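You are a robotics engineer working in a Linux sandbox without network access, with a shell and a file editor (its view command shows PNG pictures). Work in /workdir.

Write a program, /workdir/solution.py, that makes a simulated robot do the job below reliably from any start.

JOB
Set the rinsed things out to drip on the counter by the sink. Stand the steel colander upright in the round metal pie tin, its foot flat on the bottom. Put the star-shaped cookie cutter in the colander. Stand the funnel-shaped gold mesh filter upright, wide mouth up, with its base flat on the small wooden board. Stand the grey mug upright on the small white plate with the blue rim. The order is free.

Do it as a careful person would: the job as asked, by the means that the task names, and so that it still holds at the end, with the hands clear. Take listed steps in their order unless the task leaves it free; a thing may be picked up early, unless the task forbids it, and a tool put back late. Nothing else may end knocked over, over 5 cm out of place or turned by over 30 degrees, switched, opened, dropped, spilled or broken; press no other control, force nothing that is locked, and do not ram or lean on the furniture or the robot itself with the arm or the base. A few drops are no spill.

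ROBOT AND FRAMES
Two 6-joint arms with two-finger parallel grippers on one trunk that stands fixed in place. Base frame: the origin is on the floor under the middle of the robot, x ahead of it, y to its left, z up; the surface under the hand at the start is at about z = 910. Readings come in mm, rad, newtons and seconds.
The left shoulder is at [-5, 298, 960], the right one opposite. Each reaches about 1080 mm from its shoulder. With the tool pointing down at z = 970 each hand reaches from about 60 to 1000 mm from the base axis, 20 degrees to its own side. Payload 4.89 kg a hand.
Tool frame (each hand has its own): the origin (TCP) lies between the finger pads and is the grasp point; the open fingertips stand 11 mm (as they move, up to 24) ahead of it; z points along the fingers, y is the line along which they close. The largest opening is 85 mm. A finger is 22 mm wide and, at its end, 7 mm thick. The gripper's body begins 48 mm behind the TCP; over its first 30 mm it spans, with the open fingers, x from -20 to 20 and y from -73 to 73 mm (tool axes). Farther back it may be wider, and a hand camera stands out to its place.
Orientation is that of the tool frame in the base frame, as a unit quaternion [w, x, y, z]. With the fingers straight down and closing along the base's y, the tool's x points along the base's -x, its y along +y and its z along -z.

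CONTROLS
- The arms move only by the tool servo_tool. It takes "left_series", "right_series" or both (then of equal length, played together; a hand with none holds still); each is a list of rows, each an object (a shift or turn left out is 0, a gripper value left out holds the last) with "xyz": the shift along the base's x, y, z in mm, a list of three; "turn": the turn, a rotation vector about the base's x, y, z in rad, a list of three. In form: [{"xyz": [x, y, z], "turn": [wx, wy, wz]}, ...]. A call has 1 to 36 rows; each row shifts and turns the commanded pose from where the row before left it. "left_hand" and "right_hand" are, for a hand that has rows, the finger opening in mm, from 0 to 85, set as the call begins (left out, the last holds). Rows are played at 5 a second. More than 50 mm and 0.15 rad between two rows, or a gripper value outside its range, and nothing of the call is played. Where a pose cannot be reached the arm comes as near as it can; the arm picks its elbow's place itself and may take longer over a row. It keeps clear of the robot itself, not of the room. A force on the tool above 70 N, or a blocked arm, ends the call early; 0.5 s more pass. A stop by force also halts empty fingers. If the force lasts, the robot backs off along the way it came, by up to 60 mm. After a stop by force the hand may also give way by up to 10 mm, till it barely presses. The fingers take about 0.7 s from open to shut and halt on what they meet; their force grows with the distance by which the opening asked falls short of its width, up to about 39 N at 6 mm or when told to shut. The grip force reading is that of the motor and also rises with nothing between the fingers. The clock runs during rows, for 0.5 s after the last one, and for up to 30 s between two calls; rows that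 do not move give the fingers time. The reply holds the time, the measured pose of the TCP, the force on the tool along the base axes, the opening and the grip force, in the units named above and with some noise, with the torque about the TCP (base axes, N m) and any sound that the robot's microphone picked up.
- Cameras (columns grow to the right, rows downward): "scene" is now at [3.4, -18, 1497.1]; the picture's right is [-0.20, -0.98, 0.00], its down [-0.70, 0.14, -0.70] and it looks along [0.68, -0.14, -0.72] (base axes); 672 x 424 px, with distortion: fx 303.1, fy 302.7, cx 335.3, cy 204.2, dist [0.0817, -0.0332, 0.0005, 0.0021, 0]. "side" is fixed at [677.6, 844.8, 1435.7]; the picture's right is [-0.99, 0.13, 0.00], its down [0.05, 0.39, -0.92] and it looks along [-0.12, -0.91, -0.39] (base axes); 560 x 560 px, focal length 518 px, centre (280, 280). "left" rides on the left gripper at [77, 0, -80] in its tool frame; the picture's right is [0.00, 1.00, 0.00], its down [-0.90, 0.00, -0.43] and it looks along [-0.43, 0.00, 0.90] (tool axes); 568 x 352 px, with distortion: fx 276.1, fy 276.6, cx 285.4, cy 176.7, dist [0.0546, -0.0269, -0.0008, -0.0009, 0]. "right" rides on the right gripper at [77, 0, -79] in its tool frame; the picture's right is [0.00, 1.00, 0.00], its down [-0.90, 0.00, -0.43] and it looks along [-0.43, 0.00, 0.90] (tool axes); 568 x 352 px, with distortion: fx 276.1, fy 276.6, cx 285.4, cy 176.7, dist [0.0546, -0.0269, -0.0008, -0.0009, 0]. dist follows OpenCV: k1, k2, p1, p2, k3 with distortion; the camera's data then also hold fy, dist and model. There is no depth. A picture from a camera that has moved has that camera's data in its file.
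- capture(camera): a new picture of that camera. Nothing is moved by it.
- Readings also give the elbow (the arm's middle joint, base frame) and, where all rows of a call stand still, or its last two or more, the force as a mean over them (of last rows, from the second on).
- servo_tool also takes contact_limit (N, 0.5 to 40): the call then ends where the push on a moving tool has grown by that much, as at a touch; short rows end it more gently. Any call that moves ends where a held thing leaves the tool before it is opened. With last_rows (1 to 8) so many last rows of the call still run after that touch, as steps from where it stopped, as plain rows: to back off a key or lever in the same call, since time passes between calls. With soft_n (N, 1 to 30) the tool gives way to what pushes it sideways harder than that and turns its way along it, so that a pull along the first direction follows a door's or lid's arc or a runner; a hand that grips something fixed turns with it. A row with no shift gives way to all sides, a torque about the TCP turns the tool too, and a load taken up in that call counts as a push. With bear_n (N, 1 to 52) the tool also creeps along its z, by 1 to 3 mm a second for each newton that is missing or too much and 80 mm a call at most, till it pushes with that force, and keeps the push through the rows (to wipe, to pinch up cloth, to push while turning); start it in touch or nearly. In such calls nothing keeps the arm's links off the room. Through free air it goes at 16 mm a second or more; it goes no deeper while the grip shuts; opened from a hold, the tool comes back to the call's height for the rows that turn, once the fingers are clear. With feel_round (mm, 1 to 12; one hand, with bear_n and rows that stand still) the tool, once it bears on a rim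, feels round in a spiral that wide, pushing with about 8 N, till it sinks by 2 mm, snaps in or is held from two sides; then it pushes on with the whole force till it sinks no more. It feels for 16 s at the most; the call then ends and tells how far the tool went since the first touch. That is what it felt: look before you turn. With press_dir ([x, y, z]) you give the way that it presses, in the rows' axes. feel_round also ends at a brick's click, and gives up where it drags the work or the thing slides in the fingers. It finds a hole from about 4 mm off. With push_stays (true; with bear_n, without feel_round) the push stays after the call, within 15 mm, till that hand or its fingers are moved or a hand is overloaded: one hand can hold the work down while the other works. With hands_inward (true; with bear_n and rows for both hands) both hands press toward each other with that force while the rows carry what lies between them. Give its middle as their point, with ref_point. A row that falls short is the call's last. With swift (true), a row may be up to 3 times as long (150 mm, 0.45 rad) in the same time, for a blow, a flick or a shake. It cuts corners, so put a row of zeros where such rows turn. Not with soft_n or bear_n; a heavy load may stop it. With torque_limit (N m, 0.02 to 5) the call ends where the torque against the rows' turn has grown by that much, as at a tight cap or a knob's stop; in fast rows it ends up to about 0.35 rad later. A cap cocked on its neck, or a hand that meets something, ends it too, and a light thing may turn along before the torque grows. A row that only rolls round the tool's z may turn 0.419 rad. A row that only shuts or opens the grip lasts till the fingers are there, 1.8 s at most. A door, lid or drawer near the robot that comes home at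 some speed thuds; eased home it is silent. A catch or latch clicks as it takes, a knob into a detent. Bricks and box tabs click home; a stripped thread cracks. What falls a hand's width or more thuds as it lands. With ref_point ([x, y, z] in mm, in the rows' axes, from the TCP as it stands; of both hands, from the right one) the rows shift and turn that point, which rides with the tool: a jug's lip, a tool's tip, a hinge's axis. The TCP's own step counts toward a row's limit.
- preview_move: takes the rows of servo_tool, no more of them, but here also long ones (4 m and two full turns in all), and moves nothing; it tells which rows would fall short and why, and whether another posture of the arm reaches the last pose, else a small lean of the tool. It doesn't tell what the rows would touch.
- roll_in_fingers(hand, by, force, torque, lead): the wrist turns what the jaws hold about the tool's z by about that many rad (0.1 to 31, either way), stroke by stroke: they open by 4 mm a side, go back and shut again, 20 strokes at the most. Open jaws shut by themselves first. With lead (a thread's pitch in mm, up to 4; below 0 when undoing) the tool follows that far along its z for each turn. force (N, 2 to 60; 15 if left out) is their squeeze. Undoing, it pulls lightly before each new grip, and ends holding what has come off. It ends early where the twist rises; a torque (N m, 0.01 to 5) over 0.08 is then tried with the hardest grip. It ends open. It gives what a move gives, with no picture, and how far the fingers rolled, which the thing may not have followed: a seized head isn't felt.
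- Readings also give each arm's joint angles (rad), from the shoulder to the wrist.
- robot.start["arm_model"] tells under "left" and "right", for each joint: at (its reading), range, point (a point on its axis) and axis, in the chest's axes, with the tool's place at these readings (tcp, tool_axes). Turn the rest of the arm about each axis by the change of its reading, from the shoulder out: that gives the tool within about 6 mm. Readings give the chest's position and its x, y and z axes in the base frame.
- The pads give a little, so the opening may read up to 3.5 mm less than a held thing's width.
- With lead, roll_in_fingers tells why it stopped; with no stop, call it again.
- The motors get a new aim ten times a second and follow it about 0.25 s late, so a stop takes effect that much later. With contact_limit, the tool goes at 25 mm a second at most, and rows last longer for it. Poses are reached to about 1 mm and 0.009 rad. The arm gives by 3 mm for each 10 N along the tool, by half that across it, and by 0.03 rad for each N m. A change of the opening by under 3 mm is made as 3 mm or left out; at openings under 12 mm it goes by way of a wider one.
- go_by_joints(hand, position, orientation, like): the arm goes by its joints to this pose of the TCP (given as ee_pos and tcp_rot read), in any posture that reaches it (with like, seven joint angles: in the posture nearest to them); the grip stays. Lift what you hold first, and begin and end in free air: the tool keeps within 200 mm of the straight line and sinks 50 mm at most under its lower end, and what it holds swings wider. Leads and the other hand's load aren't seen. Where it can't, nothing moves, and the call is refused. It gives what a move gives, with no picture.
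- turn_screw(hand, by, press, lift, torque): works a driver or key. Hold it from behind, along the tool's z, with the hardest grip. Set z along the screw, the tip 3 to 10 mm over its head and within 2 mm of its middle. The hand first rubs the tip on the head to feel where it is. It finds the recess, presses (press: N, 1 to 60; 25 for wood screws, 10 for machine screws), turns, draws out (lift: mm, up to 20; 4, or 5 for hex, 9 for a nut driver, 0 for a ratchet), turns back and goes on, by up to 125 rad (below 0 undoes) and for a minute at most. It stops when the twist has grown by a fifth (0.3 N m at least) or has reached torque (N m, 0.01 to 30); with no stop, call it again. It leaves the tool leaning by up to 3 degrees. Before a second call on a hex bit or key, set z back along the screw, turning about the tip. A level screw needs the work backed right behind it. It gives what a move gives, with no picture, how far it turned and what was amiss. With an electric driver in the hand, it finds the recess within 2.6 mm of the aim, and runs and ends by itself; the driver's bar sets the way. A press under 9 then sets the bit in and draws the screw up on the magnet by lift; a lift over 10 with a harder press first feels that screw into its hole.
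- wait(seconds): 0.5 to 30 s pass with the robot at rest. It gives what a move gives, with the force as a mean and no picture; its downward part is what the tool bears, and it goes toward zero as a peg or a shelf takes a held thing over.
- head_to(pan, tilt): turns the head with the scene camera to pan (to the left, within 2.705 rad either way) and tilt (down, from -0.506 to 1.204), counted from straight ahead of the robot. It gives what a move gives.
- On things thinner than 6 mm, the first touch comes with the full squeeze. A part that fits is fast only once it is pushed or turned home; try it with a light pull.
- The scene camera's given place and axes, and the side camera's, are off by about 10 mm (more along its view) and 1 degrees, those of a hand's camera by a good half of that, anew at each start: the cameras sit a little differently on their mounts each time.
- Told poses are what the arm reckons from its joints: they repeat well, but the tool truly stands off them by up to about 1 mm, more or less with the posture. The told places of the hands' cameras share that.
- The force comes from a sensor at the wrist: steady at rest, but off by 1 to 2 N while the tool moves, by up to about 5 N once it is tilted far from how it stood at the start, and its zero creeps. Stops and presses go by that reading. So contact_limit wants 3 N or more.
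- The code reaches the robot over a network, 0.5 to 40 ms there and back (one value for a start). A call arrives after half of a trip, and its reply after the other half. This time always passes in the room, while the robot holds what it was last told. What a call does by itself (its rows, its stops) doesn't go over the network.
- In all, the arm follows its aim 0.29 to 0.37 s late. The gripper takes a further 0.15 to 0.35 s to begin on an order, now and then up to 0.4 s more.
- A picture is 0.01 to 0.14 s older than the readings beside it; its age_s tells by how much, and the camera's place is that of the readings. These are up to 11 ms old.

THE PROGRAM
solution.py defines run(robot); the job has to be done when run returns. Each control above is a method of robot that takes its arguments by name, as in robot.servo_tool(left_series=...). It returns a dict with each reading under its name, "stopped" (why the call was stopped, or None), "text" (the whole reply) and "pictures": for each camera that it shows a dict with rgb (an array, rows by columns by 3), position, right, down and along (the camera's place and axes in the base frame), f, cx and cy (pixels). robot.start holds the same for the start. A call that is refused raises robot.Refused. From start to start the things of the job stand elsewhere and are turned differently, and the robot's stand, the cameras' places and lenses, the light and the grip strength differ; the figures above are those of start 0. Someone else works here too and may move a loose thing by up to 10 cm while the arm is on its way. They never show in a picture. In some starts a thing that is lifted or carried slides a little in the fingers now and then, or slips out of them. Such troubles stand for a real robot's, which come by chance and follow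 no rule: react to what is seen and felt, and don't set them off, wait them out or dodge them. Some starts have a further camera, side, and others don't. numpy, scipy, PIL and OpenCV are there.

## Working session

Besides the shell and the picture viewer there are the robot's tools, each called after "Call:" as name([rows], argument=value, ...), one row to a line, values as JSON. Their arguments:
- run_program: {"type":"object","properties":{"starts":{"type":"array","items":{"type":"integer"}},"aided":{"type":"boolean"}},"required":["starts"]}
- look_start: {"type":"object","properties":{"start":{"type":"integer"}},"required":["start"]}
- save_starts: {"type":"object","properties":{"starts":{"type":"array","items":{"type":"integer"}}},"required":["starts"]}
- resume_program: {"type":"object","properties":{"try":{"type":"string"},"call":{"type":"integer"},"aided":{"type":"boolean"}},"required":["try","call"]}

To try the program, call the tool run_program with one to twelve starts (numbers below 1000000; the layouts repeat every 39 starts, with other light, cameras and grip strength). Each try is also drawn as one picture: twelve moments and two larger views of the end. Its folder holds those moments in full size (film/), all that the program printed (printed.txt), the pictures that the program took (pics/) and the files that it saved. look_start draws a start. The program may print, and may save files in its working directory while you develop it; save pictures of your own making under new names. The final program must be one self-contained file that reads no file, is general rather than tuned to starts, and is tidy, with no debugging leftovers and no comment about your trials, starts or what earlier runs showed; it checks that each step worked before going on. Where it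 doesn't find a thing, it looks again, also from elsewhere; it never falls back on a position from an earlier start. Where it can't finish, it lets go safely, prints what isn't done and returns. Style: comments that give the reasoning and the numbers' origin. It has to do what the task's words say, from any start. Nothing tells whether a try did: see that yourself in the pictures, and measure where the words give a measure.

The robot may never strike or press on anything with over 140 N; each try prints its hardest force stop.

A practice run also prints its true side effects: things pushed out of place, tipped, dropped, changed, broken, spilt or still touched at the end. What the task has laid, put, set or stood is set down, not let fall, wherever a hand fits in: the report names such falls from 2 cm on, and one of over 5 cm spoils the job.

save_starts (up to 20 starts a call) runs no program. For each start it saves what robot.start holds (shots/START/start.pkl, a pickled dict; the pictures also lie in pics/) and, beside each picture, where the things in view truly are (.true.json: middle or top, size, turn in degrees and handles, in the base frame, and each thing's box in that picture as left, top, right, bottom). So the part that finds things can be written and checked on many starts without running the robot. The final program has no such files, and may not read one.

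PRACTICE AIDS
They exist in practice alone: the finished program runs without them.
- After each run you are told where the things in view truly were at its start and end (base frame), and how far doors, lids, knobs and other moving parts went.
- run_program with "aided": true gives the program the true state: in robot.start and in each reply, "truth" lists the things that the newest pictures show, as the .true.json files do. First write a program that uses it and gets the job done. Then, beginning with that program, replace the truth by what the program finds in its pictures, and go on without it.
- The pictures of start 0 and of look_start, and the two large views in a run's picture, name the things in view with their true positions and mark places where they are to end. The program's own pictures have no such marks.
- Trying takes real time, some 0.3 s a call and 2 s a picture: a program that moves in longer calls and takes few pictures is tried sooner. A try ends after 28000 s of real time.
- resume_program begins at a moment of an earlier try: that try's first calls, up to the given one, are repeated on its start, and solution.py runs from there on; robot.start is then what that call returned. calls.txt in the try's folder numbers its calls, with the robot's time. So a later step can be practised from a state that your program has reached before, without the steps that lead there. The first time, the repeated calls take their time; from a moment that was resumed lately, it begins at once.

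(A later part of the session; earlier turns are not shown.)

```bash
cd /workdir/dev/parts; cat p5_plan.py p6_rig.py
```

```text
# ---------------------------------------------------------------- planning

SAFE_GAP = 10.0              # on top of the ample balls; the kitchen is placed to about 3 mm
TIGHT_GAP = 4.0              # the least that is accepted where a thing is taken or set down
JOINT_MM = np.array([750, 750, 480, 300, 260, 110.0])   # how far the hand moves for a rad
STANCE_MM = np.array([1, 1, 1, 300.0])                  # the same for x, y, z and yaw of a load
NUDGE = 100.0                # how far someone else may move a thing
dice = np.random.default_rng(0)


class Route:
    """Finds a cheap chain of straight legs with room along it, from a start to a goal."""

    def __init__(self, start, goal, room_of, toll_of, scale):
        self.ends, self.room_of, self.toll_of, self.scale = np.array([start, goal]), room_of, toll_of, scale
        self.end_gaps = np.nan_to_num(room_of(self.ends), neginf=SAFE_GAP)

    def far(self, a, b):
        return np.linalg.norm((a - b) * self.scale, axis=-1)

    def tight(self, states):
        """Where room is short.  The ends may be tight; the gap asked for grows away from them."""
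        asked = self.end_gaps - 1.5 + 0.1 * self.far(states[:, None], self.ends)
        return self.room_of(states) < np.minimum(asked.min(1), SAFE_GAP)

    def reach(self, a, b):
        """How far one gets from a toward b, in steps of 12 mm."""
        states = np.linspace(a, b, int(self.far(a, b) / 12) + 2)
        for first in range(1, len(states), 16):
            tight = self.tight(states[first:first + 16])
            if tight.any():
                return states[max(first + tight.argmax() - 2, 0)]
        return b

    def cheapest(self, nodes, clear, tries):
        """The route from the first node to the last, or None; clear names legs known to be so.

        A leg costs its length times the mean toll on it, and 120 mm for the halt.  It is
        only checked once it lies on the cheapest route.
        """
        toll = self.toll_of(np.linspace(nodes[:, None], nodes, 7)).mean(0)
        cost = self.far(nodes[:, None], nodes) * toll + 120
        for _ in range(tries):
            length, before = dijkstra(cost, indices=0, return_predecessors=True)
            if np.isinf(length[-1]):
                break
            route = [len(nodes) - 1]
            while route[0]:
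                route.insert(0, before[route[0]])
            for i, j in zip(route, route[1:]):
                if (i, j) not in clear and self.far(self.reach(nodes[i], nodes[j]), nodes[j]) > 0:
                    cost[i, j] = cost[j, i] = np.inf
                    break
                clear.add((i, j))
            else:
                return nodes[route]
        return None

    def explore(self, hints, stray):
        """Grow clear legs from both ends, toward hints and at random, till the two trees meet."""
        trees = [[[end]] for end in self.ends]       # a branch is the list of states from its root
        for count in range(400):
            first, second = trees[count % 2], trees[1 - count % 2]
            aim = dice.choice(hints if count % 3 == 0 else [branch[-1] for branch in first])
            aim = aim + dice.choice([0.2, 0.5, 1]) * stray * dice.normal(size=len(aim))
            for tree in (first, second):
                branch = min(tree, key=lambda branch: self.far(branch[-1], aim))
                aim = self.reach(branch[-1], aim)
                tree.append(branch + [aim])
            if self.far(first[-1][-1], second[-1][-1]) == 0:
                return np.array(trees[0][-1] + trees[1][-1][-2::-1])
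        raise NoRoom("there is no clear way")

    def by(self, hints, stray):
        """A route by some of these waypoints if they do, else one from a random search."""
        free = hints[~self.tight(hints)]
        route = self.cheapest(np.vstack([self.ends[0], free, self.ends[1]]), set(), 150)
        if route is None:
            nodes = self.explore(hints, stray)
            route = self.cheapest(nodes, {(i, i + 1) for i in range(len(nodes))}, len(nodes)**2)
        return route


def plan_swing(world, hand, goal, width):
    """Joint angles that take an empty hand to the goal, while it opens or shuts to this width.

    It keeps high where it can, since a thing may have been moved since it was seen.
    """
    start, opening = world.arms[hand]

    def room_of(joints):
        return np.min([world.room(hand, joints, each) for each in {round(opening), round(width)}], 0)

    def toll_of(joints):
        return 1 + np.maximum(COUNTER + 170 - arm_at(hand, joints)[0][..., 2, 3], 0) / 30

    ends = arm_at(hand, np.array([start, goal]))[0]
    hints = [shifted(backed(ends, back), [-near, 0, up]) for back, near, up in
             ((70, 0, 0), (140, 0, 0), (0, 0, 70), (0, 0, 140), (40, 120, 40), (60, 240, 60))]
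    return Route(start, goal, room_of, toll_of, JOINT_MM).by(
        joints_for(hand, np.concatenate(hints)), np.array([0.15, 0.25, 0.3, 0.4, 0.3, 0.6]))


def plan_carry(world, load, start, goal, target):
    """Stances that take a load to the goal: upright, and never over a basin or the floor.

    It stays low, so that it lands on its foot if it slips out, but it rises over the
    target's rim before it gets to where the target may have been moved.
    """
    low = COUNTER + lift_for(load.thing)

    def room_of(stances):
        room = world.room(load.hand, joints_for(load.hand, load.tool_at(stances)), load.grip.closed,
                          load, alone=True)
        places = stances[:, :3]
        safe = world.over((0, WALL, -640, SINK[3]), places) & ~world.over(BASINS, places, 10)
        return np.where(safe, room, -np.inf)

    def toll_of(stances):
        near = (np.linalg.norm(stances[..., :2] - goal[:2], axis=-1)
                < target.radius + load.thing.foot + NUDGE)
        return (1 + np.maximum(stances[..., 2] - low, 0) / 40
                + near * np.maximum(goal[2] - stances[..., 2], 0) / 8)

    aside = np.r_[np.cross(UP, unit((goal - start)[:3])), 0]
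    hints = [np.r_[between[:2], height, between[3]] + offset * aside
             for between in np.linspace(start, goal, 6)
             for height in {max(start[2], low), goal[2], low + 34, low + 70, low + 126}
             for offset in ((0, -90, 90, -180, 180) if height < low + 40 else (0,))]
    return Route(start, goal, room_of, toll_of, STANCE_MM).by(np.array(hints), np.array([90, 90, 25, 0.5]))


def lift_for(thing):
    """How far a thing is raised: so that it is still clear of the counter when it has sunk."""
    return SAG[thing.name] + SAFE_GAP + 3


def rim_grips(thing, radius, wall_lean, depth, thickness, opening, slants):
    """Pinches of the wall at the rim, one finger inside.

    The fingers lie along the wall, which leans out by wall_lean, and may slant within
    its plane: that is how the wrist gets low enough for the wall cabinet.
    """
    grips = []
    for angle, slant, flip in itertools.product(rad(np.arange(0, 360, 12)), rad(slants), (1, -1)):
        out, round_ = level(angle), level(angle + np.pi / 2)
        down = -np.sin(wall_lean) * out - np.cos(wall_lean) * UP
        y = flip * (np.cos(wall_lean) * out - np.sin(wall_lean) * UP)
        z = np.cos(slant) * down + np.sin(slant) * round_
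        # The links 39.5 mm behind the tips are 39 mm wide.  Only the colander's wall is flat
        # enough to pass between them; other rims must stay 4 mm clear.
        sunk = depth if depth > 39.5 else min(depth, 39.5 - (4 + 19.5 * abs(np.sin(slant))) / np.cos(slant))
        # Flat pads bridge the curved wall over this chord; its middle goes on the angle.
        first, last = -11 / np.cos(slant), sunk * abs(np.sin(slant)) + 11 * np.cos(slant)
        bow = (last - first)**2 / (8 * radius)
        crossing = ((radius - bow / 2) * out + thing.height * UP
                    - np.sign(slant) * (first + last) / 2 * round_)
        if len(thing.handles) and cdist([crossing], thing.handles).min() < 36:
            continue
        tool = pose(crossing + (sunk - fingertip(thickness)) * z, np.c_[np.cross(y, z), y, z])
        way_in = sunk + 11 * abs(np.tan(slant)) + 20
        grips.append(Grip(tool, opening, thickness + bow, way_in, 10 * slant**2))
    return grips


def star_grips():
    """One pad on a point of the star and one in the notch opposite, 3 mm over the counter."""
    grips = []
    for point, slant, flip in itertools.product(range(5), rad([0, 15, -15, 30, -30]), (1, -1)):
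        out = level(point * 2 * np.pi / 5)
        y, z = flip * out, np.sin(slant) * np.cross(UP, out) - np.cos(slant) * UP
        tip = 4 * out + (3 + 11 * abs(np.sin(slant))) * UP + 5 * z * [1, 1, 0]
        grips.append(Grip(pose(tip - fingertip(52) * z, np.c_[np.cross(y, z), y, z]),
                          76.0, 52.0, 50.0, 10 * slant**2))
    return grips


def grips_for(thing):
    if thing.name == "cutter":
        return star_grips()
    if thing.name == "colander":
        return rim_grips(thing, 116.0, rad(17), 46.0, 5.0, 44.0, [0, 15, -15])
    if thing.name == "filter":
        return rim_grips(thing, 54.8, rad(25.7), 27.0, 2.0, 30.0, [0, 20, -20, 32, -32, 42, -42])
    return rim_grips(thing, 37.6, 0.0, 27.0, 4.0, 34.0, [0, 25, -25, 35, -35, 41, -41, 47, -47, 52, -52])


def backed(tool, by):
    return tool @ pose(-np.multiply.outer(by, UP))


def seat(target):
    """Where the foot of a thing goes on a target."""
    return target.place + target.floor * UP


def least_room(world, hand, tools, width, **how):
    """The room at tool poses of any batch shape; those out of reach are not worked out."""
    joints = joints_for(hand, tools)
    room, within = np.full(joints.shape[:-1], -np.inf), spare(joints) > 0
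    if within.any():
        room[within] = np.concatenate([world.room(hand, part, width, alone=True, **how) for part in
                                       np.array_split(joints[within], within.sum() // 300 + 1)])
    return room


def room_to_take(world, hand, thing, grips):
    tools = thing.pose @ np.array([grip.tool for grip in grips])
    lengths = np.array([grip.way_in for grip in grips])
    way = [backed(tools, share * lengths) for share in (0, 0.4, 1)] + [shifted(tools, lift_for(thing) * UP)]
    return least_room(world, hand, np.array(way), grips[0].opening, at=[thing.name]).min(0)


def ways_to_set(world, load, target):
    """Stances just over the target from which a load can be set down, and what each is worth."""
    hand, grip, start = load.hand, load.grip, load.thing.stance
    clearance = target.height - target.floor + lift_for(load.thing)
    yaws = start[3] + rad(np.arange(-180, 181, 15))
    stances = np.c_[np.tile(seat(target), (len(yaws), 1)), yaws]
    tools = load.tool_at(stances)
    at = [target.name, load.thing.name]
    room = least_room(world, hand, np.array([shifted(tools, share * clearance * UP)
                                             for share in (0, 0.5, 1)]),
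                      grip.closed, load=load, at=at).min(0)
    if room.max() > 0:
        room = np.minimum(room, least_room(world, hand, np.array([tools, backed(tools, grip.way_in)]),
                                           grip.opening, at=at, but=[load.thing]).min(0))
    # The wrist must not have to pass the end of its roll on the way.
    way = joints_for(hand, load.tool_at(np.linspace(start, stances, 12)))
    room[(np.abs(np.diff(way[..., 5], axis=0)) > 2).any(0)] = -np.inf
    value = worth(room, way[-1]) - 3 * np.abs(yaws - start[3])
    return stances + [0, 0, clearance, 0], np.where(room < TIGHT_GAP, -np.inf, value)


def worth(room, joints):
    """Room counts up to 25 mm; joints are better kept 0.3 rad inside their range."""
    return np.minimum(room, 25) - 20 * np.maximum(0.3 - spare(joints), 0)


def plan_delivery(world, load, target, start):
    """A way for a load from this stance to just over the target."""
    stances, value = ways_to_set(world, load, target)
    for i in np.argsort(-value)[:min(2, np.isfinite(value).sum())]:
        with contextlib.suppress(NoRoom):
            return plan_carry(world, load, start, stances[i], target)
    raise NoRoom(f"there is no room to take the {load.thing.name} to the {target.name}")


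def plan_loads(world, thing, target):
    """Yields hands and grips that can take a thing and set it on the target, the best first."""
    grips, plans = grips_for(thing), []
    for hand in INWARD:
        room = room_to_take(world, hand, thing, grips)
        joints = joints_for(hand, thing.pose @ np.array([grip.tool for grip in grips]))
        taking = worth(room, joints) - [grip.awkward for grip in grips]
        for i in np.argsort(-taking)[:90]:
            if room[i] < TIGHT_GAP or (len(plans) > 8 and taking[i] + 25 < max(p[0] for p in plans)):
                continue
            load = Load(thing, hand, grips[i])
            setting = ways_to_set(world, load, target)[1].max()
            if np.isfinite(setting):
                plans.append((taking[i] + setting, load))
    for _, load in sorted(plans, key=lambda plan: -plan[0])[:6]:
        with contextlib.suppress(NoRoom):
            plan_delivery(world, load, target, thing.stance + [0, 0, lift_for(thing), 0])
            yield load


def plan_look(world, hand, point, distance, slant, not_from):
    """(worth, tool pose) of the best look at a point from this far, about this far off plumb."""
    axes = np.array([yawed(way) @ turn([0, -tilt, 0]) @ np.diag([-1.0, 1, -1]) @ yawed(roll)
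                     for tilt in rad([0, 15, 30, 45, 60])
                     for way in (rad(np.arange(0, 360, 20)) if tilt else [0.0])
                     for roll in rad(np.arange(0, 360, 20))])
    # The point goes 7 degrees above the picture's middle, away from the fingers.
    sight = axes @ CAMERA_AXES @ unit(np.array([0, -0.12, 1]))
    axes, sight = axes[sight[:, 2] < -0.6], sight[sight[:, 2] < -0.6]
    eyes = point - distance * sight
    tools = pose(eyes - axes @ CAMERA_PLACE, axes)
    room, joints = least_room(world, hand, tools, FULL_OPEN), joints_for(hand, tools)
    travel = np.linalg.norm((joints - world.arms[hand][0]) * JOINT_MM, axis=-1)
    score = worth(room, joints) - 25 * np.abs(np.arccos(-sight[:, 2]) - slant) - travel / 120
    for eye in not_from:
        score -= 30 * np.exp(-np.linalg.norm(eyes - eye, axis=-1) / 70)
    score[room < SAFE_GAP] = -np.inf
    return score.max(), tools[score.argmax()]


# ---------------------------------------------------------------- moving

# Paces in mm and rad a row, of which there are five a second (the limit is 50 and 0.15).
BRISK, STEADY, SLOW, CREEP = (42.0, 0.13), (20.0, 0.08), (8.0, 0.04), (1.5, 0.02)
TOUCH = 4.0                  # N; the reading of a moving tool is off by up to 2


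class Rig:
    """The robot, driven by the poses of its tools.  One arm is out at a time."""

    def __init__(self, robot, world):
        self.robot, self.world = robot, world
        self.note(robot.start)

    def note(self, reply):
        self.reply = reply
        self.world.arms = {hand: (joints_for(hand, self.tool(hand)), self.width(hand))
                           for hand in INWARD}

    def tool(self, hand):
        axes = Rotation.from_quat(np.roll(self.reply[hand + "_tcp_rot"], -1)).as_matrix()
        return pose(self.reply[hand + "_ee_pos"], axes)

    def width(self, hand):
        return float(np.clip(self.reply[hand + "_width"], 0, FULL_OPEN))

    def holds(self, hand):
        """For shut fingers: they read under 1 mm when empty, and 4 on the thinnest wall."""
        return self.width(hand) > 2

    def picture(self, camera):
        return self.robot.capture(camera=camera)["pictures"][camera]

    def play(self, hand, tools, **options):
        """One row for each tool pose; returns why the call stopped early, or None."""
        rows = [{"xyz": (b[:3, 3] - a[:3, 3]).tolist(),
                 "turn": turn_between(a[:3, :3], b[:3, :3]).tolist()}
                for a, b in zip([self.tool(hand), *tools], tools)]
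        self.note(self.robot.servo_tool(**{hand + "_series": rows}, **options))
        return self.reply["stopped"]

    def open_to(self, hand, width):
        self.play(hand, [self.tool(hand)], **{hand + "_hand": float(width)})

    def follow(self, hand, tool_at, pace, **options):
        """Go along tool_at(0 to 1), easing in and out; returns why it stopped early, or None."""
        probe = tool_at(np.linspace(0, 1, 13))
        # Also small corrections, which are not planned, must keep off the furniture.
        room = self.world.room(hand, joints_for(hand, probe), self.width(hand),
                               at=["worktop"], but=self.world.known())
        if room.min() < min(room[0], 2) - 2:
            raise Trouble(f"the {hand} arm would come too near the furniture")
        need = max((np.array(apart(a, b)) / pace).max() for a, b in zip(probe, probe[1:]))
        count = int(np.ceil(12 * need)) + 2
        steps = np.minimum(np.minimum(np.arange(count) + 1, count - np.arange(count)), 3)
        tools = tool_at(np.cumsum(steps) / steps.sum())
        for part in np.array_split(tools, (count + 35) // 36):
            if self.play(hand, part, **options):
                return self.reply["stopped"]
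            # A row out of reach is not reported as a stop.
            shift, twist = apart(self.tool(hand), part[-1])
            if shift > 6 or twist > 0.05:
                raise Trouble(f"the {hand} hand fell {shift:.0f} mm and {twist:.2f} rad short")
        return None

    def glide(self, hand, goal, pace=SLOW, **options):
        """Go straight to a tool pose; returns why it stopped early, or None."""
        start = self.tool(hand)
        shift, twist = goal[:3, 3] - start[:3, 3], turn_between(start[:3, :3], goal[:3, :3])
        return self.follow(hand, lambda share: pose(start[:3, 3] + np.outer(share, shift),
                                                    turn(np.outer(share, twist)) @ start[:3, :3]),
                           pace, **options)

    def travel(self, hand, path, tool_of, pace, **options):
        """Go along the legs of a planned path."""
        for a, b in zip(path, path[1:]):
            stopped = self.follow(hand, lambda share: tool_of(a + np.outer(share, b - a)),
                                  pace, **options)
            if stopped:
                raise Trouble(f"the {hand} arm was stopped on its way: {stopped}")

    def swing(self, hand, goal, width=FULL_OPEN):
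        """Take an empty hand to these joint angles by a clear way."""
        start = self.world.arms[hand][0]
        if np.abs((goal - start) * JOINT_MM).max() < 8 and abs(self.width(hand) - width) < 3:
            return
        path = plan_swing(self.world, hand, goal, width)
        self.travel(hand, path, lambda joints: arm_at(hand, joints)[0], BRISK,
                    **{hand + "_hand": float(width)})

    def go(self, hand, tool, width=FULL_OPEN):
        """Take an empty hand to a tool pose, once the other one is out of the way."""
        for other in INWARD.keys() - {hand}:
            self.swing(other, PARKED)
        self.swing(hand, joints_for(hand, tool), width)
```

```bash
cd /workdir/dev/parts; cat p7_eyes.py p8_job.py
```

```text
# ---------------------------------------------------------------- looking

# Spots (kitchen frame) whose pictures, from 300 mm, cover the counter and the sink's ledge.
SURVEY = [(520, 860), (470, 540), (170, 600), (170, 200), (440, 170)]
SECOND_SURVEY = [(310, 330), (310, 30), (310, 700), (500, 340), (90, 400), (520, 760)]
WORK_AREA = (10, 600, -120, 1000)
# How far a fitted pose may stray (x, y, z, turns): a camera on its mount, as the task tells
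# it, and a load about the middle of the pads' hold.
ON_MOUNT, IN_PINCH = (3, 3, 7, .011, .011, .011), (2, 1, 3, .1, .1, .02)


def upright(thing, where, turning=()):
    """The unknown pose of a thing that stands on a known level; a round outline tells no yaw."""
    return Unknown(where, (6, 6, 0.5, 0, 0, 0.15 * (thing.name in (*YAWS, *turning))))


class Eyes:
    """Keeps the world's poses up to date from the hand cameras."""

    def __init__(self, rig, world):
        self.rig, self.world = rig, world
        self.mounts = {hand: Unknown(np.eye(4), ON_MOUNT) for hand in INWARD}
        self.pads = []       # sightings of the pads, which tie each camera to its fingers
        self.vouched = set()  # things that were missed in a close look, yet had not moved

    def snap(self, hand):
        """A new picture, with the robot's own parts masked out."""
        view = View(self.rig.picture(hand), self.mounts[hand],
                    self.rig.tool(hand), self.rig.width(hand))
        self.mask_robot(view, hand)
        return view

    def mask_robot(self, view, hand):
        fingers, mask = hand_balls(view.width), 0 * view.blocked
        fingers = fingers[fingers[:, 0] < 40]
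        view.paint_balls(mask, apply(view.tool, fingers[:, :3]), fingers[:, 3])
        for other in INWARD.keys() - {hand}:
            view.paint_balls(mask, *arm_balls(other, *self.world.arms[other])[1:])
        view.blocked = cv2.dilate(mask, np.ones((5, 5)))

    def mask(self, view, height, but=()):
        """What hides a level in a view: the robot, and the things that stand higher."""
        mask = view.blocked.copy()
        for thing in self.world.known():
            points = apply(thing.pose, thing.balls[0] * [1.06, 1.06, 1.02])
            if thing not in but and points[:, 2].max() > height + 2:
                points[:, 2] = np.maximum(points[:, 2], height)
                view.paint_hull(mask, apply(inv(view.pose), points))
        return mask

    def find_kitchen(self):
        """Place the kitchen before any arm moves, since the wall cabinet hangs at hand height."""
        views = [self.snap(hand) for hand in INWARD]
        for view, hand in zip(views, INWARD):
            fit_mount(view)
            self.pads.append(Sighting(view, Unknown(view.tool), pad_outline(view.width),
                                      0 * view.blocked))
            self.mask_robot(view, hand)
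        yaws, total = rad(np.arange(-10, 11, 2)), 0
        for view in views + [View(self.rig.picture("scene"), Unknown(np.eye(4)))]:
            chart = Chart([view], self.mask, np.eye(4), (0, 1200, -1500, 1200), 5.0)
            # The cameras disagree by up to 15 mm.
            total = total + ndimage.maximum_filter(chart.search(KITCHEN_OUTLINE, 0, yaws), (1, 7, 7))
        score, self.world.kitchen = chart.peaks(ndimage.gaussian_filter(total, (0.7, 1.5, 1.5)), 0, yaws)[0]
        self.adjust(views, (16, 12, 10, 8, 6, 5, 4))
        return views

    def adjust(self, views, reaches):
        """Fit the kitchen, the things found so far and the cameras' mounts to all pictures."""
        kitchen = Unknown(self.world.kitchen, (15, 15, 0, 0, 0, .03))
        things = {thing: upright(thing, thing.pose) for thing in self.world.known()}
        sightings = [Sighting(view, kitchen, KITCHEN_OUTLINE, self.mask(view, COUNTER))
                     for view in views]
        for thing, unknown in things.items():
            sightings += self.sightings(thing, unknown, views)
        fit(sightings + self.pads, [kitchen, *things.values(), *self.mounts.values()], reaches)
        self.world.kitchen = kitchen.pose
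        for thing, unknown in things.items():
            thing.pose = unknown.pose

    def sightings(self, thing, unknown, views, outline=None):
        outline = outline or OUTLINES[thing.name]
        top = apply(unknown.pose, outline.points)[:, 2].mean()
        but = [thing, self.world.holder(thing, unknown.pose[:3, 3])]
        return [Sighting(view, unknown, outline, self.mask(view, top, but)) for view in views]

    def search(self, thing, views, area):
        """The likeliest upright poses of a thing in an area of the kitchen: one for each level."""
        world, outline, poses = self.world, OUTLINES[thing.name], []
        yaws = YAWS.get(thing.name, [0.0])
        for holder, ground, within in world.levels(thing):
            limits = np.c_[area, within]
            limits = np.r_[limits[0].max(), limits[1].min(), limits[2].max(), limits[3].min()]
            if (limits[::2] >= limits[1::2]).any():
                continue
            chart = Chart(views, lambda view, height: self.mask(view, height, [thing, holder]),
                          world.kitchen, limits + (thing.radius + 8) * np.array([-1, 1, -1, 1]))
            allowed = world.over(limits, chart.places) & world.free_for(thing, chart.places, holder)
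            poses += chart.peaks(allowed * chart.search(outline, ground, yaws), ground, yaws, 5)
        return sorted(poses, key=lambda peak: -peak[0])[:6]

    def believe(self, thing, sightings):
        """How far over its threshold (1) the credit for a thing is."""
        score = credit(sightings) / CREDIBLE[thing.name]
        holder = self.world.holder(thing, sightings[0].what.pose[:3, 3])
        if thing.name == "cutter" and holder is not self.world.things["colander"]:
            return min(score, darkness(sightings) / 0.3)
        return score

    def find(self, thing, views, area=WORK_AREA):
        """Search an area for a thing; where it is found, it gets that pose."""
        found = []
        for _, guess in self.search(thing, views, area):
            unknown = upright(thing, guess)
            sightings = self.sightings(thing, unknown, views)
            fit(sightings, [unknown])
            found.append((self.believe(thing, sightings), unknown.pose))
        score, where = max(found, key=lambda one: one[0], default=(0, None))
        self.note("find", thing, score, where)
        if score < 1:
            return False
        self.vouched.discard(thing)
        if thing.pose is None:
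            thing.pose = where
        else:
            if apart(thing.pose, where)[0] < 8:
                self.vouched.add(thing)
            if thing.name not in YAWS:
                where = pose(where[:3, 3], yawed(heading(thing.pose)))
            self.world.move(thing, where)
        self.turn_to_handle(thing, views)
        return True

    def turn_to_handle(self, thing, views):
        """Turn a round thing to where its handles are seen; tells whether that is plain."""
        if thing.name not in HANDLES:
            return True
        sightings = self.sightings(thing, Unknown(thing.pose), views, HANDLES[thing.name])
        for sighting in sightings:
            sighting.view.paint_hull(sighting.mask, apply(
                inv(sighting.view.pose) @ thing.pose, ring(thing.radius + 1, thing.height)))
        yaws = rad(np.arange(0, 360 if thing.name == "mug" else 180, 2))
        turns = pose(axes=yawed(yaws))
        scores = sum(trust(s) * s.view.match(s.outline, thing.pose @ turns, s.mask)[0]
                     for s in sightings) / len(HANDLES[thing.name].points)
        thing.pose = thing.pose @ turns[scores.argmax()]
        self.note("handle", thing, scores.max() - np.roll(scores, -scores.argmax())[12:-12].max(), thing.pose)
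        return scores.max() > np.roll(scores, -scores.argmax())[12:-12].max() + 0.12

    def confirm(self, thing, view):
        """Whether a thing stands within 6 mm of where it is thought to; corrects its pose."""
        unknown = upright(thing, thing.pose, turning=["mug"])
        sightings = self.sightings(thing, unknown, [view], close_outline(thing, thing.pose, view))
        if thing.name == "cutter":       # its points are too close together for a plain fit
            near = np.arange(-5, 5.1, 1)
            settle(sightings, changes(near, near, [0], [0], [0], rad(np.arange(-32, 33, 8))))
        else:
            fit(sightings, [unknown], (6, 5, 4, 3, 2.5, 2, 2))
        self.note("confirm", thing, self.believe(thing, sightings), unknown.pose)
        if self.believe(thing, sightings) < 0.7:
            return thing in self.vouched
        thing.pose = unknown.pose
        return True

    def follow_load(self, load, view):
        """Find how the load has sagged, slid or swung in the fingers; tells whether it is seen."""
        thing, pinch = load.thing, view.tool @ pose(14 * UP)
        held, down = inv(pinch) @ view.tool @ load.in_hand, -pinch[2, :3]
        # It slides in the plane of the pads, and its weight turns it about the pinch.
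        slides, sags = unit(down * [1, 0, 1]), unit(np.cross(held[:3, 3], down))
        slips = [pinch @ pose(slide * slides, turn(rad(sag) * sags)) for slide in (0, 7, 14, 21)
                 for sag in range(0, 20 if thing.name == "colander" else 10, 5)]
        score, where = 1.0, pinch @ held         # the pads hide the cutter
        if thing.name == "colander":
            share, where = track_holes(thing, *load.sight, view, slips @ held)
            score = share / 0.22                 # chance makes up to 0.18 of the holes agree
        elif thing.name != "cutter":
            outline, score = close_outline(thing, where, view).moved(held), 0.0
            for slip in slips:
                unknown = Unknown(slip, IN_PINCH)
                sightings = [Sighting(view, unknown, outline, view.blocked)]
                fit(sightings, [unknown], (8, 6, 5, 4, 3, 2, 2))
                # A slide has to be borne out better than no change.
                borne = credit(sightings) / (0.6 * CREDIBLE[thing.name]) - apart(slip, pinch)[0] / 50
                if borne > score:
                    score, where = borne, unknown.pose @ held
        self.note("load", thing, score, where)
        if score >= 1:
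            load.in_hand, load.sight = inv(view.tool) @ where, (view, where)
        self.world.move(thing, view.tool @ load.in_hand)
        return score >= 1

    def around(self, thing, reach):
        x, y, _ = self.world.in_kitchen(thing.place)
        return x - reach, x + reach, y - reach, y + reach

    def look_at(self, point, distance=300, slant=0.0, not_from=()):
        """A picture of a point, by the hand that gets the best view that is not a known one."""
        eyes = [view.pose[:3, 3] for view in not_from]
        options = {hand: plan_look(self.world, hand, point, distance, slant, eyes) for hand in INWARD}
        hand = max(options, key=lambda hand: options[hand][0])
        if not np.isfinite(options[hand][0]):
            raise Trouble("no hand can get a view")
        self.rig.go(hand, options[hand][1])
        return self.snap(hand)

    def look_closely(self, thing, not_from=()):
        """A near picture of a thing.  From straight above the cutter's thin wall hardly shows."""
        return self.look_at(thing.place + thing.height / 2 * UP, 185 + 0.7 * thing.radius, rad(22), not_from)

    def spots(self, places):
        return apply(self.world.kitchen, np.array([(x, y, COUNTER + 30) for x, y in places]))

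    def survey(self):
        views = self.find_kitchen()
        for spot in self.spots(SURVEY):
            with contextlib.suppress(Trouble):
                views.append(self.look_at(spot))
        self.adjust(views, (8, 6, 5, 4, 3))
        things = [self.world.things[name] for name in OUTLINES]
        for spot in [*self.spots(SECOND_SURVEY), None]:
            if all([thing.pose is not None or self.find(thing, views) for thing in things]):
                break
            if spot is not None:
                with contextlib.suppress(Trouble):
                    views.append(self.look_at(spot, not_from=views))
        self.adjust(views, (4, 3, 2.5, 2, 2))
        self.world.surveyed = True
        for thing in self.world.known():
            self.make_sure_of_handle(thing, views)

    def make_sure_of_handle(self, thing, views):
        for _ in range(2):
            if self.turn_to_handle(thing, views):
                return
            views = views + [self.look_at(thing.place + thing.height * UP, 220, not_from=views)]
        self.turn_to_handle(thing, views)

    def looks_for(self, thing, views):
        """Yields pictures, and the area to search, from where a thing was last seen outward."""
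        if thing.pose is not None:
            for distance in (300, 230, 300):
                with contextlib.suppress(Trouble):
                    view = self.look_at(thing.place + thing.height / 2 * UP, distance, rad(22), views)
                    yield view, self.around(thing, NUDGE + 60)
        for spot in self.spots(SURVEY + SECOND_SURVEY):
            with contextlib.suppress(Trouble):
                yield self.look_at(spot, not_from=views), WORK_AREA

    def hunt(self, thing):
        """Look for a thing where it was last seen, then everywhere."""
        views = []
        for view, area in self.looks_for(thing, views):
            views.append(view)
            if self.find(thing, views, area):
                return self.make_sure_of_handle(thing, views)
        raise Trouble(f"the {thing.name} is nowhere to be seen")

    def note(self, *what):
        pass


# ---------------------------------------------------------------- the job

# How far the middle of a thing may be from that of its holder: the flat bottom's radius less
# the foot's.  The cutter only has to be inside the bowl.
LEEWAY = {"colander": 9.0, "mug": 13.0, "filter": 38.0, "cutter": 60.0}
STRETCH = 140.0              # a load is looked at after so many mm
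ROUNDS, TRIES = 4, 3


def in_place(thing, target):
    """Whether a thing stands flat on the bottom of its holder."""
    if thing.pose is None or target.pose is None:
        return False
    offset = thing.place - seat(target)
    # Heights are seen to 3 mm; a held cutter may hang lower than is known.
    above = 5 + SAG["cutter"] * (thing.name == "cutter")
    return np.linalg.norm(offset[:2]) < LEEWAY[thing.name] and -5 < offset[2] < above


def stretches(path):
    """The stances after the first along a path, with more put in where its legs are long."""
    return [stance for a, b in zip(path, path[1:]) for stance in
            np.linspace(a, b, int(np.linalg.norm((b - a) * STANCE_MM) / STRETCH) + 2)[1:]]


def hangs_at(thing, stance):
    return lean(thing.pose) < rad(3) and np.linalg.norm(thing.place - stance[:3]) < 5


class Errand:
    """One try at taking a thing to its holder."""

    def __init__(self, eyes, thing, target):
        self.eyes, self.rig, self.world = eyes, eyes.rig, eyes.world
        self.thing, self.target = thing, target
        self.load = self.view = None
        self.returning = False

    def do(self):
        thing, ground = self.thing, self.thing.place[2]
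        self.approach()
        try:
            self.take()
            self.hold_at(thing.stance + [0, 0, lift_for(thing), 0])
            self.set_on_target()
            ground = seat(self.target)[2]
        except Trouble:
            if self.load.trail and self.rig.holds(self.load.hand):
                self.put_back(ground)
            raise
        finally:
            self.let_go()
            self.world.move(thing, thing.standing(ground))
        self.expect_thing()
        if not in_place(thing, self.target):
            raise Trouble(f"the {thing.name} shifted when it was let go")

    def approach(self):
        """Choose a hand and a grip, and bring the open fingers before the thing."""
        for self.load in plan_loads(self.world, self.thing, self.target):
            grip = self.load.grip
            with contextlib.suppress(NoRoom):
                return self.rig.go(self.load.hand, backed(self.thing.pose @ grip.tool, grip.way_in),
                                   grip.opening)
        raise NoRoom(f"no hand has room to take the {self.thing.name} to the {self.target.name}")

    def expect_thing(self):
        self.view = self.eyes.snap(self.load.hand)
        if not self.eyes.confirm(self.thing, self.view):
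            raise Trouble(f"the {self.thing.name} is not seen where it should be")

    def take(self):
        """Go round the wall with open fingers, looking before and after, and shut them."""
        rig, thing, hand, grip = self.rig, self.thing, self.load.hand, self.load.grip
        for backs in ((grip.way_in, 0.0), (0.0,)):
            self.expect_thing()
            for goal in backed(thing.pose @ grip.tool, np.array(backs)):
                if apart(rig.tool(hand), goal)[0] > 3 and rig.glide(hand, goal, contact_limit=TOUCH):
                    raise Trouble(f"the fingers met something on their way to the {thing.name}")
        self.load.in_hand, self.load.sight = inv(rig.tool(hand)) @ thing.pose, (self.view, thing.pose)
        self.eyes.vouched.discard(thing)
        rig.open_to(hand, 0)
        if abs(rig.width(hand) - grip.closed) > 9:
            raise Trouble(f"the fingers shut to {rig.width(hand):.0f} mm on the {thing.name}")
        self.look()
        self.load.trail.append(thing.stance + [0, 0, lift_for(thing), 0])

    def look(self):
        """Take a picture, and bring the pose of the load in the fingers up to date."""
        if not self.rig.holds(self.load.hand):
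            raise Trouble(f"the {self.thing.name} is not in the fingers")
        self.view = self.eyes.snap(self.load.hand)
        if not self.eyes.follow_load(self.load, self.view) and not self.returning:
            raise Trouble(f"the {self.thing.name} has shifted in the fingers, and it is not plain how")

    def shift(self, stance, pace, **options):
        """Move the load straight to a stance, and look."""
        load, start = self.load, self.thing.stance
        start[3] += 2 * np.pi * round((stance[3] - start[3]) / (2 * np.pi))     # the short way round
        try:
            self.rig.travel(load.hand, [start, stance], load.tool_at, pace, **options)
        finally:
            self.world.move(self.thing, self.rig.tool(load.hand) @ load.in_hand)
        self.look()

    def hold_at(self, stance):
        """Bring the load upright to a stance close by; it may sag in the pinch meanwhile."""
        for _ in range(4):
            self.rig.glide(self.load.hand, self.load.tool_at(stance))
            self.look()
            if hangs_at(self.thing, stance):
                return
        raise Trouble(f"the {self.thing.name} does not stay level")

    def carry(self):
        """Bring the load over the target in stretches; where it has slid, level it and plan anew."""
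        for _ in range(5):
            for stance in stretches(plan_delivery(self.world, self.load, self.target, self.thing.stance)):
                self.shift(stance, STEADY)
                self.load.trail.append(stance)
                if not hangs_at(self.thing, stance):
                    self.hold_at(stance)
                    break
            else:
                return
        raise Trouble(f"the {self.thing.name} keeps sliding in the fingers")

    def lower(self, foot):
        """Bring the load upright over this place and down till it touches, the last of it creeping."""
        load, now = self.load, self.thing.stance
        for height, pace in ((now[2], SLOW), (foot[2] + load.sag, SLOW), (foot[2] - 12, CREEP)):
            goal = load.tool_at(np.r_[foot[:2], min(height, now[2]), now[3]])
            if self.rig.glide(load.hand, goal, pace, contact_limit=TOUCH):
                break
        self.world.move(self.thing, self.rig.tool(load.hand) @ load.in_hand)
        self.look()
        self.eyes.note("touch", self.thing, self.thing.place[2] - foot[2], self.thing.pose)

    def set_on_target(self):
        """Carry the load over the target and lower it till it stands there, still held."""
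        thing, target = self.thing, self.target
        for _ in range(4):
            self.carry()
            if self.eyes.confirm(target, self.view):
                hover = thing.stance
                self.lower(seat(target))
                # From inside the colander its rim is out of sight, but it cannot have left then.
                seen = target.name == "colander" or self.eyes.confirm(target, self.view)
                if seen and in_place(thing, target):
                    return
                self.hold_at(np.r_[thing.place[:2], hover[2:]])
            self.regain_target()
        raise Trouble(f"the {thing.name} does not come to stand on the {target.name}")

    def regain_target(self):
        """Find a target that may have been moved; the load backs away if it blocks the view."""
        trail, area = self.load.trail, self.eyes.around(self.target, NUDGE + 30)
        while not self.eyes.find(self.target, [self.view], area):
            if len(trail) < 2:
                raise Trouble(f"the {self.target.name} is not seen where it should be")
            trail.pop()
            self.shift(trail[-1], SLOW, contact_limit=TOUCH)

    def put_back(self, ground):
        """Feel back along the way that the load came, and set it down where it stood."""
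        self.returning = True
        with contextlib.suppress(Trouble):
            self.look()
            for stance in self.load.trail[::-1]:
                self.shift(stance, SLOW, contact_limit=TOUCH)
        with contextlib.suppress(Trouble):
            self.lower(np.r_[self.thing.place[:2], ground])

    def let_go(self):
        """Open, and draw the fingers out the way they came."""
        rig, hand, grip = self.rig, self.load.hand, self.load.grip
        rig.open_to(hand, grip.opening)
        rig.glide(hand, backed(rig.tool(hand), grip.way_in), contact_limit=2 * TOUCH)


class Job:
    def __init__(self, robot):
        self.world = World()
        self.rig = Rig(robot, self.world)
        self.eyes = Eyes(self.rig, self.world)
        self.stale = set()   # things that may not be where they were last seen
        self.pairs = [(self.world.things[name], self.world.things[goal]) for name, goal in GOALS.items()]

    def left_to_do(self):
        return [(thing, target) for thing, target in self.pairs
                if thing in self.stale or not in_place(thing, target)]

    def attend_to(self, thing, target):
        """Get a thing onto its holder; after any trouble, look anew and try again."""
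        for _ in range(TRIES):
            try:
                if thing.pose is None or thing in self.stale:
                    self.eyes.hunt(thing)
                # A holder is hidden by what stands on it.
                if target.pose is None or (target in self.stale and not in_place(thing, target)):
                    self.eyes.hunt(target)
                self.stale -= {thing, target}
                if not in_place(thing, target):
                    Errand(self.eyes, thing, target).do()
                return
            except NoRoom as trouble:
                return print(f"{trouble}; it has to wait")
            except Trouble as trouble:
                print(f"{trouble}; looking again")
                self.stale |= {thing, target}

    def inspect(self):
        """A fresh look at all that is thought to be done: it may have been moved since."""
        self.eyes.vouched.clear()
        for thing, target in self.pairs:
            if (thing, target) not in self.left_to_do():
                view = self.eyes.look_closely(thing)
                self.eyes.confirm(target, view)
                if not self.eyes.confirm(thing, view):
                    self.stale.add(thing)

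    def work(self):
        self.eyes.survey()
        for _ in range(ROUNDS):
            for thing, target in self.left_to_do():
                self.attend_to(thing, target)
            self.inspect()
            if not self.left_to_do():
                return


def run(robot):
    job = Job(robot)
    try:
        job.work()
    except (Trouble, robot.Refused) as trouble:
        print("stopped:", trouble)
    for hand in INWARD:
        with contextlib.suppress(Trouble, robot.Refused):
            job.rig.swing(hand, PARKED)
    for thing, target in job.left_to_do():
        print(f"not done: the {thing.name} is not known to be on the {target.name}")
```

```bash
cd /workdir; for s in 7 9 19 20 21 23; do echo "== $s"; cat runs/012_start$s/printed.txt | cut -c1-220; done; cat dev/rec.py dev/tr.sh; cat dev/common.py
```

```text
== 7
the right arm was stopped on its way: stopped in row 6 (right hand): the held thing left the tool; the commanded pose is now the measured one; looking again
== 9
the right arm was stopped on its way: stopped in row 8 (right hand): the held thing left the tool; the commanded pose is now the measured one; looking again
== 19
the cutter is not in the fingers; looking again
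== 20
== 21
the right arm was stopped on its way: stopped in row 8 (right hand): the arm was blocked (arm near the robot's body); the commanded pose is now the measured one; looking again
== 23
the left arm was stopped on its way: stopped in row 6 (left hand): the held thing left the tool; the commanded pose is now the measured one; looking again
the mug is not seen where it should be; looking again


# ======== development only
import pickle, time
class Rec:
    def __init__(s,r): s.r=r; s.start=r.start; s.Refused=r.Refused; s.shots=[]; s.log=[]; s.truth={}; s.see(r.start)
    def see(s,o):
        for t in (o.get('truth') or []): s.truth[t['name']]=t
    def __getattr__(s,n):
        f=getattr(s.r,n)
        def g(**k):
            o=f(**k); s.last=o; s.see(o)
            s.log.append((n,{a:b for a,b in k.items()},{a:b for a,b in o.items() if a not in('pictures',)}))
            if n=='capture':
                p=dict(o['pictures'][k['camera']]); p['cam']=k['camera']; p['reply']={a:b for a,b in o.items() if a!='pictures'}; p['call']=len(s.log); s.shots.append(p)
            return o
        return g
    def save(s): pickle.dump((s.shots,s.log),open('rec.pkl','wb'))
#!/bin/bash
# tr.sh run from_call to_call
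awk -v a=$2 -v b=$3 '{n=substr($1,2)+0; if(n>=a&&n<=b)print}' /workdir/runs/$1/trace.txt | sed -E "s/\{'(left|right)_hand': [0-9.]+\}//; s/\{'contact_limit': ([0-9.]+)\}/c\1/; s/stopped in row ([0-9]+).*changed.*/TOUCH r\1/; s/, / /g; s/ lean 0.0//; s/ tilt 0//; s/  +/ /g" | grep -v -E "w8[45]" | cut -c1-${4:-200}
from vis import *
from base import quat_to_R
import tmpmod as M, time, os
np.set_printoptions(precision=1,suppress=True,linewidth=200)
NAME={'colander':'colander','pie tin':'pie tin','star cookie cutter':'cutter','mesh filter cone':'filter','small board':'board','grey mug':'mug','side plate':'plate'}
def true_pose(t):
    c=np.array(t['centre'],float); y=np.radians(t['yaw']); n=NAME[t['name']]
    if n=='mug':
        h=np.array(t['handles'][0])-c; y=np.arctan2(h[1],h[0]); c=c-18.7*M.level(y)
    if n=='cutter': c=c-2.9*M.level(y)
    c[2]=t['foot_top_z'][0]
    return M.pose(c,M.yawed(y))
def start_truth(s):
    T={}
    for f in glob.glob(f'/workdir/shots/{s}/pics/*.true.json'):
        for t in json.load(open(f))['things']:
            if t['name'] in NAME: T[NAME[t['name']]]=true_pose(t)
    return T
def start_views(s):
    st=pickle.load(open(f'/workdir/shots/{s}/start.pkl','rb')); V=[]
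    cache=f'/workdir/dev/cache/m{s}.pkl'; C=pickle.load(open(cache,'rb')) if os.path.exists(cache) else {}
    for h in ('left','right'):
        m=M.Unknown(np.eye(4),(3,3,7,.011,.011,.011))
        v=M.View(st['pictures'][h],m,M.pose(st[h+'_ee_pos'],quat_to_R(st[h+'_tcp_rot'])),st[h+'_width'])
        if h in C: m.pose=C[h]
        else: M.fit_mount(v); C[h]=m.pose
        b=M.hand_balls(v.width); b=b[b[:,0]<40]; v.paint_balls(v.blocked,M.apply(v.tool,b[:,:3]),b[:,3]); v.blocked=cv2.dilate(v.blocked,np.ones((9,9)))
        v.rgb=st['pictures'][h]['rgb']; V.append(v)
    os.makedirs('/workdir/dev/cache',exist_ok=True); pickle.dump(C,open(cache,'wb'))
    return V
def draw(im,v,o,T,s=1,col=(0,255,0),mask=None):
    px=v.trace(o,T)[0]
    if mask is not None: px=px[v.open_at(px,mask)]
    for u in px: cv2.circle(im,(int((u[0]+.5)*s),int((u[1]+.5)*s)),0 if s<2 else 1,col,-1)
OFF=pickle.load(open('/workdir/dev/off.pkl','rb'))
def world(s):
    w=M.World(); w.kitchen=M.pose(np.r_[OFF[s]+[322,-604],0])
    for n,T in start_truth(s).items(): w.things[n].pose=T
    w.surveyed=True; w.arms={h:(M.PARKED,85.) for h in M.INWARD}
    w.kitchen=M.pose(np.r_[OFF[s]+[322,-604],0])
    return w
def why(w,hand,tool,width):
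    q=M.joints_for(hand,tool); _,c,r=M.arm_balls(hand,q,width); out=[]
    for i,(f,h,rd) in enumerate(M.FURNITURE+M.WORKTOPS):
        g=M.box_gap(w.kitchen@f,h,rd,c)-r; out.append((g.min(),f'F{i}',g.argmin()))
    for n,t in w.things.items():
        g=(t.gap(c)-r)[M.PADS:]; out.append((g.min(),n,g.argmin()+M.PADS))
    return ' '.join(f'{n}:b{b}:{g:.0f}' for g,n,b in sorted(out)[:3])
def load_rec(d):
    S,L=pickle.load(open(f'/workdir/runs/{d}/rec.pkl','rb')); s=int(d.split('start')[1])
    cur=dict(pickle.load(open(f'/workdir/shots/{s%39}/start.pkl','rb'))) if s<40 else {}
    k=0
    for i,(n,a,o) in enumerate(L):
        if 'left_ee_pos' in o: cur=o
        while k<len(S) and S[k]['call']==i+1:
            p=S[k]; k+=1; p['state']=p.get('state',cur); p['truth']={NAME[t['name']]:t for t in (p['reply'].get('truth') or []) if t['name'] in NAME}
            if p['cam'] in M.INWARD: h=p['cam']; p['tool']=M.pose(p['state'][h+'_ee_pos'],quat_to_R(p['state'][h+'_tcp_rot'])); p['width']=min(p['state'][h+'_width'],85.)
    return S,L
SURV=sorted([os.path.basename(d) for d in glob.glob('/workdir/runs/00[67]_*')],key=lambda d:int(d.split('start')[1]))
```

```bash
cd /workdir; grep -n -B6 -A6 "blocked" runs/012_start21/trace.txt | cut -c1-220; grep -n "blocked" runs/012_start21/calls.txt | cut -c1-600
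```

```text
96-#87 p36 load filter 2.00 at [781.2, -483.0, 922.9] yaw -20 lean 0.1 err [0.2, -1.1, 0.4] true yaw -27 tilt 0
97-#87 p36 touch filter -0.09 at [781.2, -483.0, 922.9] yaw -20 lean 0.1 err [0.2, -1.1, 0.4] true yaw -27 tilt 0
98-#87 p36 confirm board 1.09 at [780.9, -484.9, 911.4] yaw 132 lean 0.0 err [0.9, -2.9, 1.4] true yaw 132 tilt 0
99-#88 t138.9 r n1 {'right_hand': 30.0} -> [820.3, -443.4, 996.0] F[2.0, 2.6, 0.5] w30.0  
100-#89 t141.6 r n8 {'contact_limit': 8.0} -> [812.9, -409.2, 1026.0] F[2.0, 3.3, -1.0] w30.0  
101-#90 p37 confirm filter 1.27 at [781.1, -483.1, 922.6] yaw -20 lean 0.0 err [0.1, -1.1, 0.1] true yaw -27 tilt 0
102:#91 t147.3 r n9 {'right_hand': 85.0} -> [691.3, -315.2, 1080.2] F[0.7, 2.7, 1.2] w85.1 stopped in row 8 (right hand): the arm was blocked (arm near the robot's body); the commanded pose is now the measured one 
103-#92 t148.4 r n6 {'right_hand': 85.0} -> [676.5, -309.3, 1088.5] F[1.7, 3.6, -0.4] w85.1  
104-#93 t149.4 r n6 {'right_hand': 85.0} -> [676.5, -309.2, 1088.5] F[1.9, 3.5, -0.4] w85.1  
105-#94 t152.6 r n12 {'right_hand': 85.0} -> [305.0, -343.8, 1119.0] F[0.8, 0.4, -0.5] w85.1  
106-#95 t156.3 l n15 {'left_hand': 85.0} -> [773.7, 255.6, 1152.7] F[-0.5, 0.7, 0.3] w85.1  
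107-#96 p38 find mug 1.30 at [849.9, 207.1, 921.0] yaw -0 lean 0.0 err [24.6, -15.9, -0.5] true yaw 110 tilt 0
108-#96 p38 handle mug 0.20 at [849.9, 207.1, 921.0] yaw 110 lean 0.0 err [-0.5, 1.6, -0.5] true yaw 110 tilt 0
```

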